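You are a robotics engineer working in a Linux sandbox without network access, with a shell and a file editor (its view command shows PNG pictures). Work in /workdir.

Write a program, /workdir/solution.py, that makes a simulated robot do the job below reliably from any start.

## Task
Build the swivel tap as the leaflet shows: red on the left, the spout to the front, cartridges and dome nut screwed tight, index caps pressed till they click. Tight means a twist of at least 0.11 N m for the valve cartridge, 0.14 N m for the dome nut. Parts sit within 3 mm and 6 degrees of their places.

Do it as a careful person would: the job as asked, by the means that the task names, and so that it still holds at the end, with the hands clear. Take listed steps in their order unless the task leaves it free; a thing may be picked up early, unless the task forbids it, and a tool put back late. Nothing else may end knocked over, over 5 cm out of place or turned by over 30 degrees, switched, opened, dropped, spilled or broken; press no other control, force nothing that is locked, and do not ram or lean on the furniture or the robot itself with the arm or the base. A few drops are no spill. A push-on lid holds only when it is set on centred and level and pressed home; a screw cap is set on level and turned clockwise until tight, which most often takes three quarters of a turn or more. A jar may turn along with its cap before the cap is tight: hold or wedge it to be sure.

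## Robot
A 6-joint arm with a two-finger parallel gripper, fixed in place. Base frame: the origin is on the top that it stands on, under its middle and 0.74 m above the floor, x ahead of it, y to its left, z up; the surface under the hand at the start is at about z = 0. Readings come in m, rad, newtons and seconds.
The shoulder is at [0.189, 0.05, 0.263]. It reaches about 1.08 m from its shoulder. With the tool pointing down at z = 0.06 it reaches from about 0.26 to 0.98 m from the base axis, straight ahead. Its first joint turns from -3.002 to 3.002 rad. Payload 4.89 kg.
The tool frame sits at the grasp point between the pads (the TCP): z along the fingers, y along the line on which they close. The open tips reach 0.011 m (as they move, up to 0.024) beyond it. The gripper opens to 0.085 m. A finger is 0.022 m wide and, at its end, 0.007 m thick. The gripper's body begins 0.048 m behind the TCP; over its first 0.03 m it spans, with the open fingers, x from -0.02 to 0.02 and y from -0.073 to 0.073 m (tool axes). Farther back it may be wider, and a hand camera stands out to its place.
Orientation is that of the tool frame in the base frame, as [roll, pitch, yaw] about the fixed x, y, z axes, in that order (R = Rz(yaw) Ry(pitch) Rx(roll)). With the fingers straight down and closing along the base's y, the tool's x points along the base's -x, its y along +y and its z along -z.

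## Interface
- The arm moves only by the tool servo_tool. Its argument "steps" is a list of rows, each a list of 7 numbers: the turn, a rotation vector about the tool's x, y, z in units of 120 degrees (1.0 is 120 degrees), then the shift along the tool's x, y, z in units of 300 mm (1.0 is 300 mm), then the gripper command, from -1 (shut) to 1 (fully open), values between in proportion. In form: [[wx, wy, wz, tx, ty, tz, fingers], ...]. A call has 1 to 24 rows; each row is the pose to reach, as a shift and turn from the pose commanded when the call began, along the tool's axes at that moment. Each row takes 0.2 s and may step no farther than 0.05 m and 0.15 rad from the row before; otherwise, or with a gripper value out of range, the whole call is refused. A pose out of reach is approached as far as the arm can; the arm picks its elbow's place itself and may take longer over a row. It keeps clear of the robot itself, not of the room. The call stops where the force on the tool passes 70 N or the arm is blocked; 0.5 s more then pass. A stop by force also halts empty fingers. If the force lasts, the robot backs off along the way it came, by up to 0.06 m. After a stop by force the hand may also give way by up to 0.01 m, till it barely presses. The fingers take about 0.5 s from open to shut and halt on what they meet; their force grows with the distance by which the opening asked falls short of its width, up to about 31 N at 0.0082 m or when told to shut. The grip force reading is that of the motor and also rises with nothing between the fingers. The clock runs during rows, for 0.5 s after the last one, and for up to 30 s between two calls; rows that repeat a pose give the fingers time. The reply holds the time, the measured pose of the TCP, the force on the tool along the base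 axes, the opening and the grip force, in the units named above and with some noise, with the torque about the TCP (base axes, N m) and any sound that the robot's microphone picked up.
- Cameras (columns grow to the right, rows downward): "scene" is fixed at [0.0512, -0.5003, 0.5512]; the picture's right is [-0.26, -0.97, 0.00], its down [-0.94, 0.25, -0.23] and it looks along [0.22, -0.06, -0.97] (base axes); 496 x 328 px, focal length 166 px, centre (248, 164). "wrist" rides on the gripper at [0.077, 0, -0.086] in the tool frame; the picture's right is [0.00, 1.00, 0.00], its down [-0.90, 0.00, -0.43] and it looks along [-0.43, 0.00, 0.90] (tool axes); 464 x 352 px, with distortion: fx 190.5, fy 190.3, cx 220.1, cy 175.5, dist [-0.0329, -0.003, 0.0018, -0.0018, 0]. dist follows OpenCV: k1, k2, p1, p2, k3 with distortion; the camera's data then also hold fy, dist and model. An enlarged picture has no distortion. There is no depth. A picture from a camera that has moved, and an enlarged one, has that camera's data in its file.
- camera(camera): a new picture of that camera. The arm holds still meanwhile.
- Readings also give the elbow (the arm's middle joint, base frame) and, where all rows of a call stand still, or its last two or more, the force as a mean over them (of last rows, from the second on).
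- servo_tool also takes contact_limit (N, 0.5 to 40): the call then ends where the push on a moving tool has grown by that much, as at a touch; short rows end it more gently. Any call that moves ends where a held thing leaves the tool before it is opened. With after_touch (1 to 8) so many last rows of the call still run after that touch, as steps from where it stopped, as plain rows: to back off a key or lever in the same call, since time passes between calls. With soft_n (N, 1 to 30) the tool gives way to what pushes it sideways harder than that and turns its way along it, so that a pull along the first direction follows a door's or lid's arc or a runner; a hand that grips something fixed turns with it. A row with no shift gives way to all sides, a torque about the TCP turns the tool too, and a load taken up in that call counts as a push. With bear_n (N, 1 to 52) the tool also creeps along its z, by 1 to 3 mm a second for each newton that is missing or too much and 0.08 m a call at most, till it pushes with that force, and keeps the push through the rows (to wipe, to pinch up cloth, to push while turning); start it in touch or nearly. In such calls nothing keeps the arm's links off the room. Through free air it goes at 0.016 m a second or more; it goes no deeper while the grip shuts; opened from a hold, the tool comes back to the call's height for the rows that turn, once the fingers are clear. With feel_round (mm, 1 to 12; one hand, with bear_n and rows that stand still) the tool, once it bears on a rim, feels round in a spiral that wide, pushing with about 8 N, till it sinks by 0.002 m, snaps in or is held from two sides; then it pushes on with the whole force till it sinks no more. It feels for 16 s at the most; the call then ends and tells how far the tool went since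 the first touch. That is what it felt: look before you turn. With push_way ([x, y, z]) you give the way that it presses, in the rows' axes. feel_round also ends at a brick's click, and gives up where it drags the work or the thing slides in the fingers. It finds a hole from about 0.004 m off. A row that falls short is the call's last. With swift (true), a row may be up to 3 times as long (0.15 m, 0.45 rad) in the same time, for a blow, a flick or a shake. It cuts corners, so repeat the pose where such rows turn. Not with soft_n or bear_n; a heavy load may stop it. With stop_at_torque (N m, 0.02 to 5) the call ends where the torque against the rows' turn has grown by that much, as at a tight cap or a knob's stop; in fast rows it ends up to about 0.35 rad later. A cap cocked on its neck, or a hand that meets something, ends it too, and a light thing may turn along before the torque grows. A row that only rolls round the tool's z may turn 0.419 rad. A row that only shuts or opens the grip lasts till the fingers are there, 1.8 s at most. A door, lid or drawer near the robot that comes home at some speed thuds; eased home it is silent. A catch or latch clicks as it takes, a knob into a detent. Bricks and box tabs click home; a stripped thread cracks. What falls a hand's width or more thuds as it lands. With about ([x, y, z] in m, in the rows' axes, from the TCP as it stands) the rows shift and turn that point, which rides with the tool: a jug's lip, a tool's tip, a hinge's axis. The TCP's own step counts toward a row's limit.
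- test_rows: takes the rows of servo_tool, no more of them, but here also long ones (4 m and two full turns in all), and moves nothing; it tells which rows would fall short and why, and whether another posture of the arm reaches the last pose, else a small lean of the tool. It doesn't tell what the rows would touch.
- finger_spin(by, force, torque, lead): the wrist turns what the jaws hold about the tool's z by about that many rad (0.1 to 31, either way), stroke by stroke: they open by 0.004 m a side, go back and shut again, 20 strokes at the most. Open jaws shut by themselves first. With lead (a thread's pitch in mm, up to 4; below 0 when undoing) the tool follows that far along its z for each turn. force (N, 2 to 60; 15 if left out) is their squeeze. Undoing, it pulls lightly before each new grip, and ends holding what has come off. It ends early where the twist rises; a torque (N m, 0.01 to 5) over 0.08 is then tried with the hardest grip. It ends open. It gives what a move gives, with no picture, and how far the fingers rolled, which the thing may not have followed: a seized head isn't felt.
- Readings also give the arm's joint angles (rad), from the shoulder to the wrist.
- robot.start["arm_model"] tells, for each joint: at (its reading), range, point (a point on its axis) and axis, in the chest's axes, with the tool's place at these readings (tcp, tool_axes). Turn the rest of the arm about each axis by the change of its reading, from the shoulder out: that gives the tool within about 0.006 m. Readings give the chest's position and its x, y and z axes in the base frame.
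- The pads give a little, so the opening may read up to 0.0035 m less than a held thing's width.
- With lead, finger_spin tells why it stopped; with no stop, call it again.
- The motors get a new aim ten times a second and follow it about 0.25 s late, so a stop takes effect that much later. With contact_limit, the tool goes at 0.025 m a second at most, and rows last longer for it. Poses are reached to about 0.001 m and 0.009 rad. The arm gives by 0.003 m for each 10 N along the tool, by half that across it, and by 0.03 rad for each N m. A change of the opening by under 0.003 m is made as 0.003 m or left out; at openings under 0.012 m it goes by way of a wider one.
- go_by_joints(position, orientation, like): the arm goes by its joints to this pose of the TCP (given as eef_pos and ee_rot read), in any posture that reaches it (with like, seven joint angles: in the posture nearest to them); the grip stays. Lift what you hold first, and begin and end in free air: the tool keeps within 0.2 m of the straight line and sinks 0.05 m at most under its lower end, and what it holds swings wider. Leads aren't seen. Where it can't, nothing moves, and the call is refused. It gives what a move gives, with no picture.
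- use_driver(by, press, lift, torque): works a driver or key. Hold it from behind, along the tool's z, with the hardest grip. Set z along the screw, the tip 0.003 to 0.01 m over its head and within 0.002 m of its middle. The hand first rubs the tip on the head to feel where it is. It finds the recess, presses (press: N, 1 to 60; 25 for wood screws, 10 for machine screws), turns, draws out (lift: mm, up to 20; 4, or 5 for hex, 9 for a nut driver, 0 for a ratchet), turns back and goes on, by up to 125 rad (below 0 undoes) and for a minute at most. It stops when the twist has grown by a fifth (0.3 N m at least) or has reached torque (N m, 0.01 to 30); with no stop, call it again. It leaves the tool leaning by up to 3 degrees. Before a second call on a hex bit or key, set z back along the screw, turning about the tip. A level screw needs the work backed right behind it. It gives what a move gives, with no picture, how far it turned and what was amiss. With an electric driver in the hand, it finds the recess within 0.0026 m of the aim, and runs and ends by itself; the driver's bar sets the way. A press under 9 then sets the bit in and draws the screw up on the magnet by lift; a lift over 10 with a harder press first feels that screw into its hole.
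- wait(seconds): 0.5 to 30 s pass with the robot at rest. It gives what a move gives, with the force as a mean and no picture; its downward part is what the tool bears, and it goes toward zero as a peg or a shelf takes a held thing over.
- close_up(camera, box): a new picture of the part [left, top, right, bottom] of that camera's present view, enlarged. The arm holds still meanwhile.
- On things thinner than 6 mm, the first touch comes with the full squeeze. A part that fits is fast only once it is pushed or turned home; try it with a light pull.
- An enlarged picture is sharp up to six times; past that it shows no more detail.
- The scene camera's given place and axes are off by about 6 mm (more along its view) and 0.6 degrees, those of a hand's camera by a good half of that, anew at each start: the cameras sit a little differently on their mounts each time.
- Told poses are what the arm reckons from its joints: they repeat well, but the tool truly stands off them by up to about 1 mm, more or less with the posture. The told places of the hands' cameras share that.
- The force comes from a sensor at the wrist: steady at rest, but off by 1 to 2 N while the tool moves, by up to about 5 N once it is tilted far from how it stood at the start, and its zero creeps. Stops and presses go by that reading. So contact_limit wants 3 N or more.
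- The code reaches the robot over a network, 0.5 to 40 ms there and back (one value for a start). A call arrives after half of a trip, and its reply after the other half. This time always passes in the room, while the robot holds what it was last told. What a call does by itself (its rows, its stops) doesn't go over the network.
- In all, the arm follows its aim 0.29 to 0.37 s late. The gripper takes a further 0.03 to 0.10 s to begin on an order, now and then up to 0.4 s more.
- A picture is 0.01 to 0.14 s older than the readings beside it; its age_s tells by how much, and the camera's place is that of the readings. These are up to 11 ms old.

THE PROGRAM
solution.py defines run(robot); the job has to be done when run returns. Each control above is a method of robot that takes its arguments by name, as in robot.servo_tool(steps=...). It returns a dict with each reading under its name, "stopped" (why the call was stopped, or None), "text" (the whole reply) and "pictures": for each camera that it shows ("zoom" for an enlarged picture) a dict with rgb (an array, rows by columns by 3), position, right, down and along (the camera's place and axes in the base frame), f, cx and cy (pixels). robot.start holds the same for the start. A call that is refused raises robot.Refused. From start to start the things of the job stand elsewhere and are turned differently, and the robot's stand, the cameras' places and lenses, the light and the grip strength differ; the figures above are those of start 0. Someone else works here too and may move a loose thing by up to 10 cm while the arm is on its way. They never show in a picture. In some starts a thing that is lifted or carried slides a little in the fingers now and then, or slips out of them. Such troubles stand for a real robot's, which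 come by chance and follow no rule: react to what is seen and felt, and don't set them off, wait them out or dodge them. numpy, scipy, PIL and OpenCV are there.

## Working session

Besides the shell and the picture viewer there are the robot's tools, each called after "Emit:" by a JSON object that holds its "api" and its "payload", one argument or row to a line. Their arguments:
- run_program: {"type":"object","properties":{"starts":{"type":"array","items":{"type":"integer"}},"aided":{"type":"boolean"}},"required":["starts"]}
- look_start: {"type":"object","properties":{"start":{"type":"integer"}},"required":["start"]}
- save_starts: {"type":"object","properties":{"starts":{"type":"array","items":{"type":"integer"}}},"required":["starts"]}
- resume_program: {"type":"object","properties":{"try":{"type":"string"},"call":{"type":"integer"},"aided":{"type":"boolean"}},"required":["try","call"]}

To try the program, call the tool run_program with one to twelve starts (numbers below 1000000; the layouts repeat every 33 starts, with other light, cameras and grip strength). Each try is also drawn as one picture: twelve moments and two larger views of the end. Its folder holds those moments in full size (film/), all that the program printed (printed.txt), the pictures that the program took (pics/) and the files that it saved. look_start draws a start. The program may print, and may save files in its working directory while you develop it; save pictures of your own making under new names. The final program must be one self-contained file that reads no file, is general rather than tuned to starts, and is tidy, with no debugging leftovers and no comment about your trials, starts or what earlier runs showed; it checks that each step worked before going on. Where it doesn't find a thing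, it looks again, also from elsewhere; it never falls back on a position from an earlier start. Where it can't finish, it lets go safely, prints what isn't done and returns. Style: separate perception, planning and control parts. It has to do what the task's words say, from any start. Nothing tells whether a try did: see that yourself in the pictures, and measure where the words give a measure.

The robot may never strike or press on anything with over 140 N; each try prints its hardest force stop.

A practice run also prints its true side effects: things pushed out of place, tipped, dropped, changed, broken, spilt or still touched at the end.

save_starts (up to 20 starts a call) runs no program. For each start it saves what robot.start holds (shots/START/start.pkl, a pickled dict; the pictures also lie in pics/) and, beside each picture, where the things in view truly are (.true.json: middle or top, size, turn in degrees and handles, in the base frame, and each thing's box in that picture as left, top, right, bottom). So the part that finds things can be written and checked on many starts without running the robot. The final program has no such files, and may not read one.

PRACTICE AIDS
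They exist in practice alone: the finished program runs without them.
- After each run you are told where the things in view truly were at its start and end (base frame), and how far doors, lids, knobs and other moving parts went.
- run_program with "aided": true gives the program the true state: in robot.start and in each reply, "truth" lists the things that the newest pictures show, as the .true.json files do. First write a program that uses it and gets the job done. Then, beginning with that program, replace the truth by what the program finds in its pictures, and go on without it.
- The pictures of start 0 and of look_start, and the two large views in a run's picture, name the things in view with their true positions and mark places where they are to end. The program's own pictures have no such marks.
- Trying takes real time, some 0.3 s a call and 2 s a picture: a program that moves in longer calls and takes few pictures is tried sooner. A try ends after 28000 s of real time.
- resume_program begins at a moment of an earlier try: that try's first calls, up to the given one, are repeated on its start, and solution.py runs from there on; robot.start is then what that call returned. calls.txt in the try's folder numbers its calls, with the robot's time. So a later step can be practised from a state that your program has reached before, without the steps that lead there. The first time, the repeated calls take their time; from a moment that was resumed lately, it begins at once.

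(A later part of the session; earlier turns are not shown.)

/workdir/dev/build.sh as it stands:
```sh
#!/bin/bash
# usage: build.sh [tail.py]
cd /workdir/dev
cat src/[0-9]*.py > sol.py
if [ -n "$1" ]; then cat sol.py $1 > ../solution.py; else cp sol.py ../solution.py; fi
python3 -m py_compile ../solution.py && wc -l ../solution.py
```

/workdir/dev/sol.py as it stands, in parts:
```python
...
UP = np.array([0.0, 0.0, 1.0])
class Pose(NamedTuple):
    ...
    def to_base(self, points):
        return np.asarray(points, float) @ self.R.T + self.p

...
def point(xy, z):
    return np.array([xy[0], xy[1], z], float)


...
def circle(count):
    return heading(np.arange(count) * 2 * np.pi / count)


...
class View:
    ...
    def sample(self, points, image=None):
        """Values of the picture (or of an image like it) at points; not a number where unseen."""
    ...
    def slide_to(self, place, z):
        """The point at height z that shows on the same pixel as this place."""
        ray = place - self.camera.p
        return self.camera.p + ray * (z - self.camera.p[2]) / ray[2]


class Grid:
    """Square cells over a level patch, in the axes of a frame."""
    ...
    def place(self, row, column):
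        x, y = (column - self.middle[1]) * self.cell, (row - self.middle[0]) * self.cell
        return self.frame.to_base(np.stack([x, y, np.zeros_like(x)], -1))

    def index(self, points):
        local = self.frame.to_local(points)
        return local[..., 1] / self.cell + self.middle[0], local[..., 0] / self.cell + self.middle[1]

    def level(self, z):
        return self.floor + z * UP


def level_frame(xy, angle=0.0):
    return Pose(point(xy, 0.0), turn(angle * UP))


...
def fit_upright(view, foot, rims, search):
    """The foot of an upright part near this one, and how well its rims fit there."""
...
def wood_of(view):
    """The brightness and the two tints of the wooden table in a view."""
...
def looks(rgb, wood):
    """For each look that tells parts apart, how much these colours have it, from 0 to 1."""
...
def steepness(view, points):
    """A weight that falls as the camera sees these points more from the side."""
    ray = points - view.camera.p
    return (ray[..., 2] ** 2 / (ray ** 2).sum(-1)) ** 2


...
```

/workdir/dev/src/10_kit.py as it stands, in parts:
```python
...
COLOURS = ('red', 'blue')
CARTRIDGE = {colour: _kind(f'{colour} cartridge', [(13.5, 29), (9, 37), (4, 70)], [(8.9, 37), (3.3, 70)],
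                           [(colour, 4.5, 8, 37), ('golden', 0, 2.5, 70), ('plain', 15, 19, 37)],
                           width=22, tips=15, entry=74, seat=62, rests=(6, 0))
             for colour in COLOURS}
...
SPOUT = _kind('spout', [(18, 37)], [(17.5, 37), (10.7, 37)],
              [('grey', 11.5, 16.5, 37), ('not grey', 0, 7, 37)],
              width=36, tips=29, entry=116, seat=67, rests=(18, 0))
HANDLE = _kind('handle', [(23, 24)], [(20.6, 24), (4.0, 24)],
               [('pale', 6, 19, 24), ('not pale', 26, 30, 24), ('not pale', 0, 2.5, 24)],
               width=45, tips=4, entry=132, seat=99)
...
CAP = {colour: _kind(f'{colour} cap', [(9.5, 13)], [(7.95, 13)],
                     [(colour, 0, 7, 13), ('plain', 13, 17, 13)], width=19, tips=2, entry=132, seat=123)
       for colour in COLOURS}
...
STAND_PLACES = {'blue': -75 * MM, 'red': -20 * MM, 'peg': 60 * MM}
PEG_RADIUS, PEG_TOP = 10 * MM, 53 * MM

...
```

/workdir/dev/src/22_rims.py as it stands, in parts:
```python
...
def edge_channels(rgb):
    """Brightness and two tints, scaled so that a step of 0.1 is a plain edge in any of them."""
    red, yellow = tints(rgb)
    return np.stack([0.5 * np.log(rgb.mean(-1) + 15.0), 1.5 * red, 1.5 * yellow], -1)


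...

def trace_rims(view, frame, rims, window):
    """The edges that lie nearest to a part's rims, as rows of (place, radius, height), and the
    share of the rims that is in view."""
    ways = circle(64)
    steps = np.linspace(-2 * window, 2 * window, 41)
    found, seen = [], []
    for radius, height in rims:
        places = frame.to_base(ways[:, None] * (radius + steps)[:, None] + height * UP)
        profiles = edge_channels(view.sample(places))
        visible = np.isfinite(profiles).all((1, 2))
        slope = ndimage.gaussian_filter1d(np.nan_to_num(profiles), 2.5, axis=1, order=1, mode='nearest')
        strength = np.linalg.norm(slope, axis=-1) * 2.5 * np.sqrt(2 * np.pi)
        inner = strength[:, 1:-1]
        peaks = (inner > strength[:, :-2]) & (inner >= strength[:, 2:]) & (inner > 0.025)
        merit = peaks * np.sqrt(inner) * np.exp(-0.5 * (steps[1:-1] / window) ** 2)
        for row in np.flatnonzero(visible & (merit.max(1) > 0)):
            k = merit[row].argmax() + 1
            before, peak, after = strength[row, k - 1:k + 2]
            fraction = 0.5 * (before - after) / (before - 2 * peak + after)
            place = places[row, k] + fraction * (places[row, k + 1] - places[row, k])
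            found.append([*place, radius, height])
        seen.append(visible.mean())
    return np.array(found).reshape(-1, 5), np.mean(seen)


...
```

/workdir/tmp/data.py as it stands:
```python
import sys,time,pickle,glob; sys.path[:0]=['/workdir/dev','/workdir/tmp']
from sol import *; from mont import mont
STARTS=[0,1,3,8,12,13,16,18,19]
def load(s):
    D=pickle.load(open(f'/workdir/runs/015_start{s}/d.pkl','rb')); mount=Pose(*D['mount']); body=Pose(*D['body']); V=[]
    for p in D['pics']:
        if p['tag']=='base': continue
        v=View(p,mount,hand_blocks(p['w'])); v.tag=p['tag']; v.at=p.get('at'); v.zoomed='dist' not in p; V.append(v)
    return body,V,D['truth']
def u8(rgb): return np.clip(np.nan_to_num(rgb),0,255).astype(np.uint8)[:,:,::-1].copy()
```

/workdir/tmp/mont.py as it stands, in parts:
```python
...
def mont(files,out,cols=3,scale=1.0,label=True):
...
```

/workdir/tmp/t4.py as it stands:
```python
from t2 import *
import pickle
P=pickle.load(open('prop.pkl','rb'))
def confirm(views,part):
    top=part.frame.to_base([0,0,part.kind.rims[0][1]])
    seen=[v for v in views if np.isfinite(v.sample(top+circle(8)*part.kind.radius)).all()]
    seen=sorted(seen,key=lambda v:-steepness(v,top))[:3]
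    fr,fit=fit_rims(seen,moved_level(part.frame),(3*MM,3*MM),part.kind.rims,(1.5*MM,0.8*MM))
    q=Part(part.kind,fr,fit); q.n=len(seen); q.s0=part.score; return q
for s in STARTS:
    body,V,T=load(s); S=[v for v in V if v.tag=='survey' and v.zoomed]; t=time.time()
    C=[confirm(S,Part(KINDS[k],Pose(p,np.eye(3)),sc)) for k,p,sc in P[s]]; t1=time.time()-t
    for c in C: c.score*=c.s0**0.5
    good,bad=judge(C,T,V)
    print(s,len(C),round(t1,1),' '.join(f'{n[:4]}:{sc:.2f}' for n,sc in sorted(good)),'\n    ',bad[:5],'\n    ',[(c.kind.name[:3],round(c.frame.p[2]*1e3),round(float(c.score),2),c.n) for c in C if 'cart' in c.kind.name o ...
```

```bash
cd /workdir/dev/src && python3 - <<'E'
s=open('22_rims.py').read()
s=s.replace('''        profiles = edge_channels(view.sample(places))
        visible = np.isfinite(profiles).all((1, 2))
        slope = ndimage.gaussian_filter1d(np.nan_to_num(profiles), 2.5, axis=1, order=1, mode='nearest')
''','''        profiles = view.sample(places)
        visible = np.isfinite(profiles).all((1, 2))
        slope = ndimage.gaussian_filter1d(even_contrast(np.nan_to_num(profiles)), 2.5, axis=1, order=1, mode='nearest')
''')
s=s.replace('''def trace_rims(''','''def even_contrast(profiles):
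    """Like edge_channels for rows of colours, but so that blur leaves an edge in its place."""
    light = (profiles + 15.0) ** 1.4
    red, green, blue = np.moveaxis(0.36 * light / light.mean((1, 2), keepdims=True), -1, 0)
    return np.stack([(red + green + blue) / 3, red - green, green - blue], -1)


def trace_rims(''')
open('22_rims.py','w').write(s)
E
cd /workdir && dev/build.sh && cd tmp && python3 t5.py 2>&1 | grep -v Warn | grep -v look; python3 t4.py 2>&1 | grep -v Warn | cut -c1-250
```

```text
895 ../solution.py
base ring       hover   18 min fit 0.99 [ 1.    0.26  0.1   1.   -0.04  0.03  1.   -0.04  0.02] sd [0.46 0.55 0.02]
base ring       survey  18 min fit 0.50 [ 0.88  0.43  0.12  0.97  0.05  0.14  1.   -0.14  0.14] sd [0.69 0.65 0.08]
bearing ring    hover   9 min fit 0.96 [ 0.99  0.45 -0.06  1.    0.    0.05  1.    0.07  0.02] sd [0.74 0.48 0.03]
bearing ring    survey  9 min fit 0.66 [ 0.83  0.61  0.17  1.   -0.08  0.17  1.    0.15  0.19] sd [0.7  0.51 0.09]
dome nut        hover   9 min fit 1.00 [ 1.    0.37 -0.05  1.   -0.06  0.02] sd [0.46 0.66 0.02]
dome nut        survey  9 min fit 0.50 [0.85 0.25 0.21 0.98 0.   0.15] sd [0.53 0.71 0.04]
fluted handle   hover   18 min fit 0.50 [ 0.56  0.22  0.2   0.91 -0.13  0.29  1.    0.37  0.4 ] sd [0.58 0.47 0.06]
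fluted handle   survey  18 min fit 0.41 [ 0.54  0.58  0.09  0.86 -0.14  0.36  1.    0.25  0.28] sd [0.68 0.58 0.11]
index cap       hover   18 min fit 0.61 [0.84 0.19 0.1  1.   0.07 0.06] sd [0.52 0.54 0.07]
index cap       survey  18 min fit 0.67 [0.87 0.33 0.05 1.   0.12 0.22] sd [0.68 0.69 0.15]
swivel spout    hover   5 min fit 0.69 [ 0.74  1.07  0.51  1.    0.07  0.14  1.   -0.32  0.35] sd [0.49 0.61 0.05]
swivel spout    survey  6 min fit 0.67 [ 0.77  0.81  0.41  1.    0.09  0.2   1.   -0.36  0.16] sd [0.84 0.58 0.11]
valve cartridge hover   18 min fit 0.60 [ 0.69  0.27 -0.06  1.    0.06  0.09  1.    0.38  0.2 ] sd [0.46 0.61 0.03]
valve cartridge survey  18 min fit 0.66 [0.74 0.22 0.05 0.99 0.23 0.27 1.   0.26 0.23] sd [0.57 0.77 0.12]
valve shroud    hover   18 min fit 0.97 [1.   0.2  0.08 1.   0.02 0.03 1.   0.1  0.02] sd [0.55 0.56 0.02]
valve shroud    survey  18 min fit 0.79 [ 0.92  0.39  0.16  1.    0.1   0.13  1.   -0.07  0.13] sd [0.74 0.72 0.05]
0 67 0.7 base:0.89 base:0.89 bear:0.89 cap:0.77 cap:0.83 cart:0.56 cart:0.63 dome:0.74 hand:0.79 hand:0.84 shro:0.95 shro:0.98 spou:0.71 
     [(0.42, 'red cap', 'cartridge'), (0.31, 'blue cap', 'cartridge'), (0.3, 'handle', 'shroud'), (0.29, 'spout', 'bearing ring'), (0.29, 'shroud', 'spout')] 
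     [('red', 6, 0.63, 1), ('red', 0, 0.57, 1), ('red', 0, 0.28, 1), ('blu', 6, 0.41, 2), ('blu', 0, 0.56, 2), ('spo', 18, 0.71, 2)]
1 65 0.6 base:0.93 base:0.97 bear:0.84 cap:0.79 cap:0.88 cart:0.75 cart:0.76 dome:0.83 hand:0.55 hand:0.65 shro:0.78 shro:0.98 spou:0.87 
     [(0.68, 'spout', 'bearing ring'), (0.55, 'shroud', 'spout'), (0.55, 'bearing ring', 'spout'), (0.51, 'spout', 'shroud'), (0.48, 'spout', 'shroud')] 
     [('red', 6, 0.23, 1), ('red', 6, 0.76, 1), ('red', 0, 0.26, 1), ('red', 0, 0.67, 1), ('blu', 6, 0.75, 1), ('blu', 0, 0.72, 1), ('spo', 18, 0.51, 1), ('spo', 18, 0.86, 1), ('spo', 18, 0.87, 1), ('spo', 18, 0.87, 1), ('spo', 0, 0.68, 1), ('spo', 0
3 67 0.8 base:0.79 base:0.97 bear:0.70 cap:0.69 cap:0.82 cart:0.50 cart:0.51 dome:0.76 hand:0.74 hand:0.80 shro:0.88 shro:0.96 spou:0.83 
     [(0.59, 'spout', 'bearing ring'), (0.55, 'shroud', 'spout'), (0.49, 'bearing ring', 'spout'), (0.44, 'spout', 'bearing ring'), (0.43, 'spout', 'base ring')] 
     [('red', 6, 0.16, 2), ('red', 6, 0.5, 2), ('red', 0, 0.44, 2), ('red', 0, 0.11, 2), ('blu', 6, 0.51, 2), ('blu', 0, 0.45, 2), ('spo', 18, 0.77, 1), ('spo', 18, 0.83, 1), ('spo', 0, 0.59, 1), ('spo', 0, 0.55, 1)]
8 69 0.6 base:0.85 base:0.96 bear:0.92 cap:0.82 cap:0.84 cart:0.73 cart:0.77 dome:0.98 hand:0.57 hand:0.65 shro:0.90 shro:0.97 spou:0.00 
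     [(0.59, 'bearing ring', 'shroud'), (0.58, 'bearing ring', 'shroud'), (0.52, 'bearing ring', 'shroud'), (0.51, 'bearing ring', 'shroud'), (0.48, 'dome nut', 'cartridge')] 
     [('red', 6, 0.2, 1), ('red', 6, 0.73, 1), ('red', 0, 0.24, 1), ('red', 0, 0.7, 1), ('blu', 6, 0.77, 1), ('blu', 0, 0.68, 1)]
12 67 0.7 base:0.79 base:0.98 bear:0.74 cap:0.68 cap:0.90 cart:0.68 cart:0.69 dome:0.95 hand:0.67 hand:0.69 shro:0.98 shro:0.99 spou:0.88 
     [(0.55, 'bearing ring', 'spout'), (0.51, 'shroud', 'spout'), (0.5, 'bearing ring', 'spout'), (0.45, 'spout', 'shroud'), (0.45, 'bearing ring', 'shroud')] 
     [('red', 6, 0.69, 1), ('red', 0, 0.6, 1), ('blu', 6, 0.68, 1), ('blu', 0, 0.66, 1), ('spo', 18, 0.88, 1), ('spo', 18, 0.87, 1), ('spo', 0, 0.62, 1), ('spo', 0, 0.62, 1), ('spo', 0, 0.62, 1)]
13 70 0.7 base:0.77 base:0.95 bear:0.84 cap:0.72 cap:0.93 cart:0.55 cart:0.64 dome:0.62 hand:0.49 hand:0.60 shro:0.85 shro:0.95 spou:0.74 
     [(0.55, 'spout', 'shroud'), (0.49, 'shroud', 'spout'), (0.48, 'spout', 'base ring'), (0.41, 'spout', 'shroud'), (0.39, 'spout', 'shroud')] 
     [('red', 6, 0.26, 2), ('red', 6, 0.55, 2), ('red', 0, 0.26, 2), ('red', 0, 0.52, 2), ('blu', 6, 0.64, 2), ('blu', 0, 0.43, 2), ('spo', 18, 0.55, 1), ('spo', 0, 0.74, 2)]
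16 67 0.6 base:0.81 base:0.93 bear:0.70 cap:0.64 cap:0.83 cart:0.68 cart:0.69 dome:0.61 hand:0.56 hand:0.57 shro:0.73 shro:0.88 spou:0.91 
     [(0.65, 'spout', 'shroud'), (0.57, 'bearing ring', 'spout'), (0.49, 'red cap', 'cartridge'), (0.47, 'shroud', 'spout'), (0.45, 'spout', 'base ring')] 
     [('red', 6, 0.27, 1), ('red', 6, 0.69, 1), ('red', 0, 0.27, 1), ('red', 0, 0.63, 1), ('blu', 6, 0.68, 1), ('blu', 0, 0.65, 1), ('spo', 18, 0.91, 1), ('spo', 18, 0.87, 1), ('spo', 18, 0.89, 1), ('spo', 18, 0.65, 1), ('spo', 0, 0.76, 1)]
18 69 0.7 base:0.76 base:0.96 bear:0.81 cap:0.85 cap:0.85 cart:0.58 cart:0.75 dome:0.64 hand:0.49 hand:0.55 shro:0.69 shro:0.97 spou:0.95 
     [(0.68, 'spout', 'shroud'), (0.56, 'shroud', 'spout'), (0.56, 'bearing ring', 'shroud'), (0.55, 'bearing ring', 'spout'), (0.55, 'bearing ring', 'shroud')] 
     [('red', 6, 0.75, 1), ('red', 0, 0.69, 1), ('blu', 6, 0.58, 2), ('blu', 0, 0.53, 2), ('spo', 18, 0.95, 1), ('spo', 18, 0.95, 1), ('spo', 18, 0.95, 1), ('spo', 18, 0.95, 1), ('spo', 18, 0.68, 1), ('spo', 0, 0.64, 1)]
19 61 0.6 base:0.98 base:0.98 bear:0.68 cap:0.79 cap:0.83 cart:0.48 cart:0.60 dome:0.99 hand:0.46 hand:0.62 shro:0.88 shro:0.93 spou:0.91 
     [(0.48, 'shroud', 'spout'), (0.47, 'spout', 'shroud'), (0.43, 'spout', 'base ring'), (0.4, 'spout', 'base ring'), (0.39, 'red cap', 'cartridge')] 
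     [('red', 6, 0.48, 2), ('red', 0, 0.46, 2), ('blu', 6, 0.6, 2), ('blu', 0, 0.46, 2), ('spo', 0, 0.91, 1)]
```

```bash
cd /workdir/tmp && cat > v1.py <<'E'
from data import *
K={'fluted handle':HANDLE,'swivel spout':SPOUT,'valve cartridge':CARTRIDGE['red'],'index cap':CAP['red']}
ims=[]
for s in [1,12]:
    body,V,T=load(s)
    for n,kind in K.items():
        v=[v for v in V if v.tag=='hover '+n][0]
        p,fit=fit_upright(v,point(v.at,kind.rests[0]),kind.rims,0.005); h={HANDLE:0.026,SPOUT:0.026}.get(kind,0.013)
        g=Grid(level_frame(p),(h,h),h/160); im=u8(v.sample(g.level(p[2]+kind.rims[0][1])))
        for r,z in kind.rims:
            for q in v.slide_to(p+z*UP,p[2]+kind.rims[0][1])[None]+circle(24)*r*(v.camera.p[2]-p[2]-kind.rims[0][1])/(v.camera.p[2]-p[2]-z):
                a,b=g.index(q); cv2.circle(im,(int(round(b)),int(round(a))),1,(0,255,0),-1)
        ims.append(im)
mont(ims,'a.png',4,1.0)
E
python3 v1.py
```

```text
(no output)
```

View /workdir/tmp/a.png

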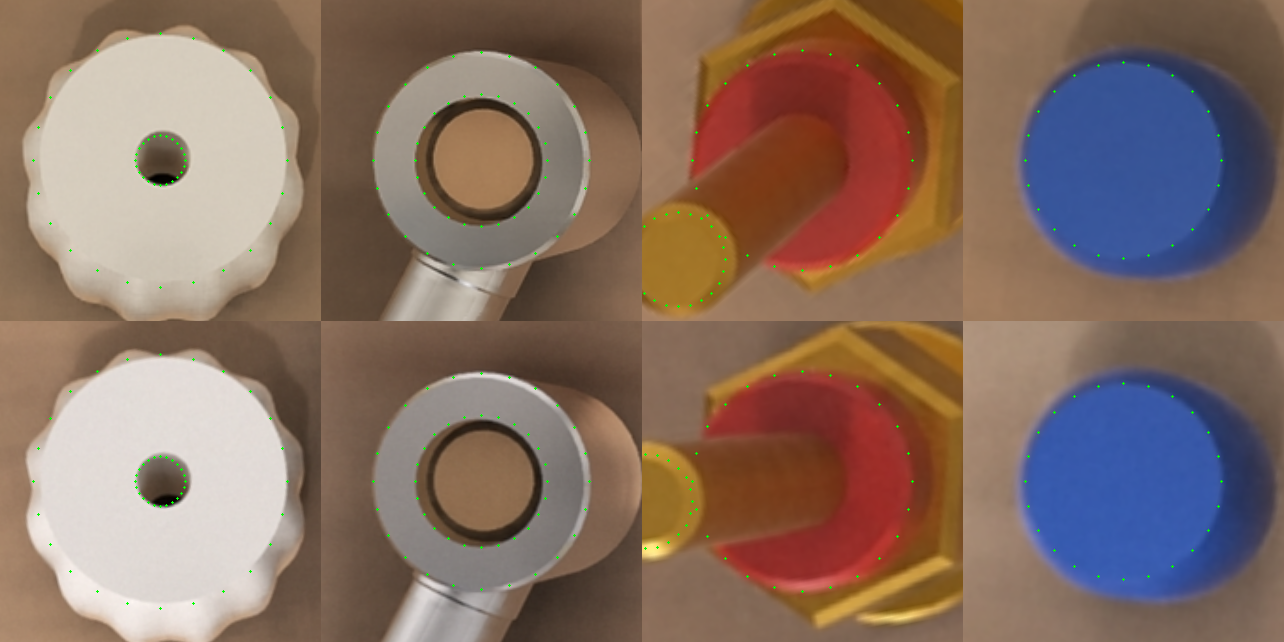

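```bash
cd /workdir/dev/src && sed -i 's/\[(20.6, 24), (4.0, 24)\]/[(20.0, 24), (4.45, 24)]/; s/\[(8.9, 37), (3.3, 70)\]/[(8.9, 37), (4.0, 69.5)]/; s/PEG_RADIUS, PEG_TOP = 10 \* MM/PEG_RADIUS, PEG_TOP = 9 * MM/' 10_kit.py && cd /workdir && dev/build.sh && cd tmp && python3 t5.py 2>&1 | grep -v Warn | egrep 'handle|cartr'
cat > v1.py <<'E'
from data import *
ims=[]
for s in [0,3,8,13,16,18]:
    body,V,T=load(s); S=[v for v in V if v.tag=='survey' and not v.zoomed]
    g=Grid(body,(0.6,0.45),0.005); tot=np.zeros(g.floor.shape[:2]+(4,)); 
    for v in S:
        rgb=v.sample(g.floor); w=steepness(v,g.floor)*np.isfinite(rgb[...,0]); lk=looks(np.nan_to_num(rgb),wood_of(v))
        tot+=np.stack([lk['pale'],lk['wooden'],lk['grey'],np.ones_like(w)],-1)*w[...,None]
    im=u8(255*tot[...,:3]/(tot[...,3:]+1e-3))
    for t in T:
        if t['name']=='leaflet':
            f=level_frame(t['centre'],np.radians(t['yaw'])); q=f.to_base(np.array([(a*t['size'][0]/2,b*t['size'][1]/2,0) for a,b in((1,1),(1,-1),(-1,-1),(-1,1))]))
            r,c=g.index(q); cv2.polylines(im,[np.stack([c,r],1).astype(np.int32)],True,(0,0,255),1)
    ims.append(im[::-1].copy())
mont(ims,'a.png',3,1.75)
E
python3 v1.py
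```

```text
895 ../solution.py
fluted handle   hover   18 min fit 0.80 [ 0.84  0.33  0.1   0.86  0.02  0.03  1.   -0.04  0.02] sd [0.42 0.43 0.02]
fluted handle   look    18 min fit 0.48 [ 0.73  0.34  0.05  0.85  0.1   0.2   1.   -0.23  0.08] sd [0.41 0.45 0.09]
fluted handle   survey  18 min fit 0.54 [ 0.69  0.5  -0.05  0.79  0.16  0.23  1.   -0.16  0.13] sd [0.61 0.55 0.1 ]
valve cartridge hover   18 min fit 0.86 [ 0.93  0.26 -0.06  1.    0.09  0.06  1.   -0.01  0.03] sd [0.43 0.57 0.02]
valve cartridge look    18 min fit 0.70 [ 0.86  0.18 -0.03  1.    0.21  0.16  1.   -0.12  0.15] sd [0.41 0.58 0.06]
valve cartridge survey  18 min fit 0.55 [ 0.7   0.23  0.12  0.99  0.23  0.27  1.   -0.29  0.24] sd [0.6  0.7  0.09]
```

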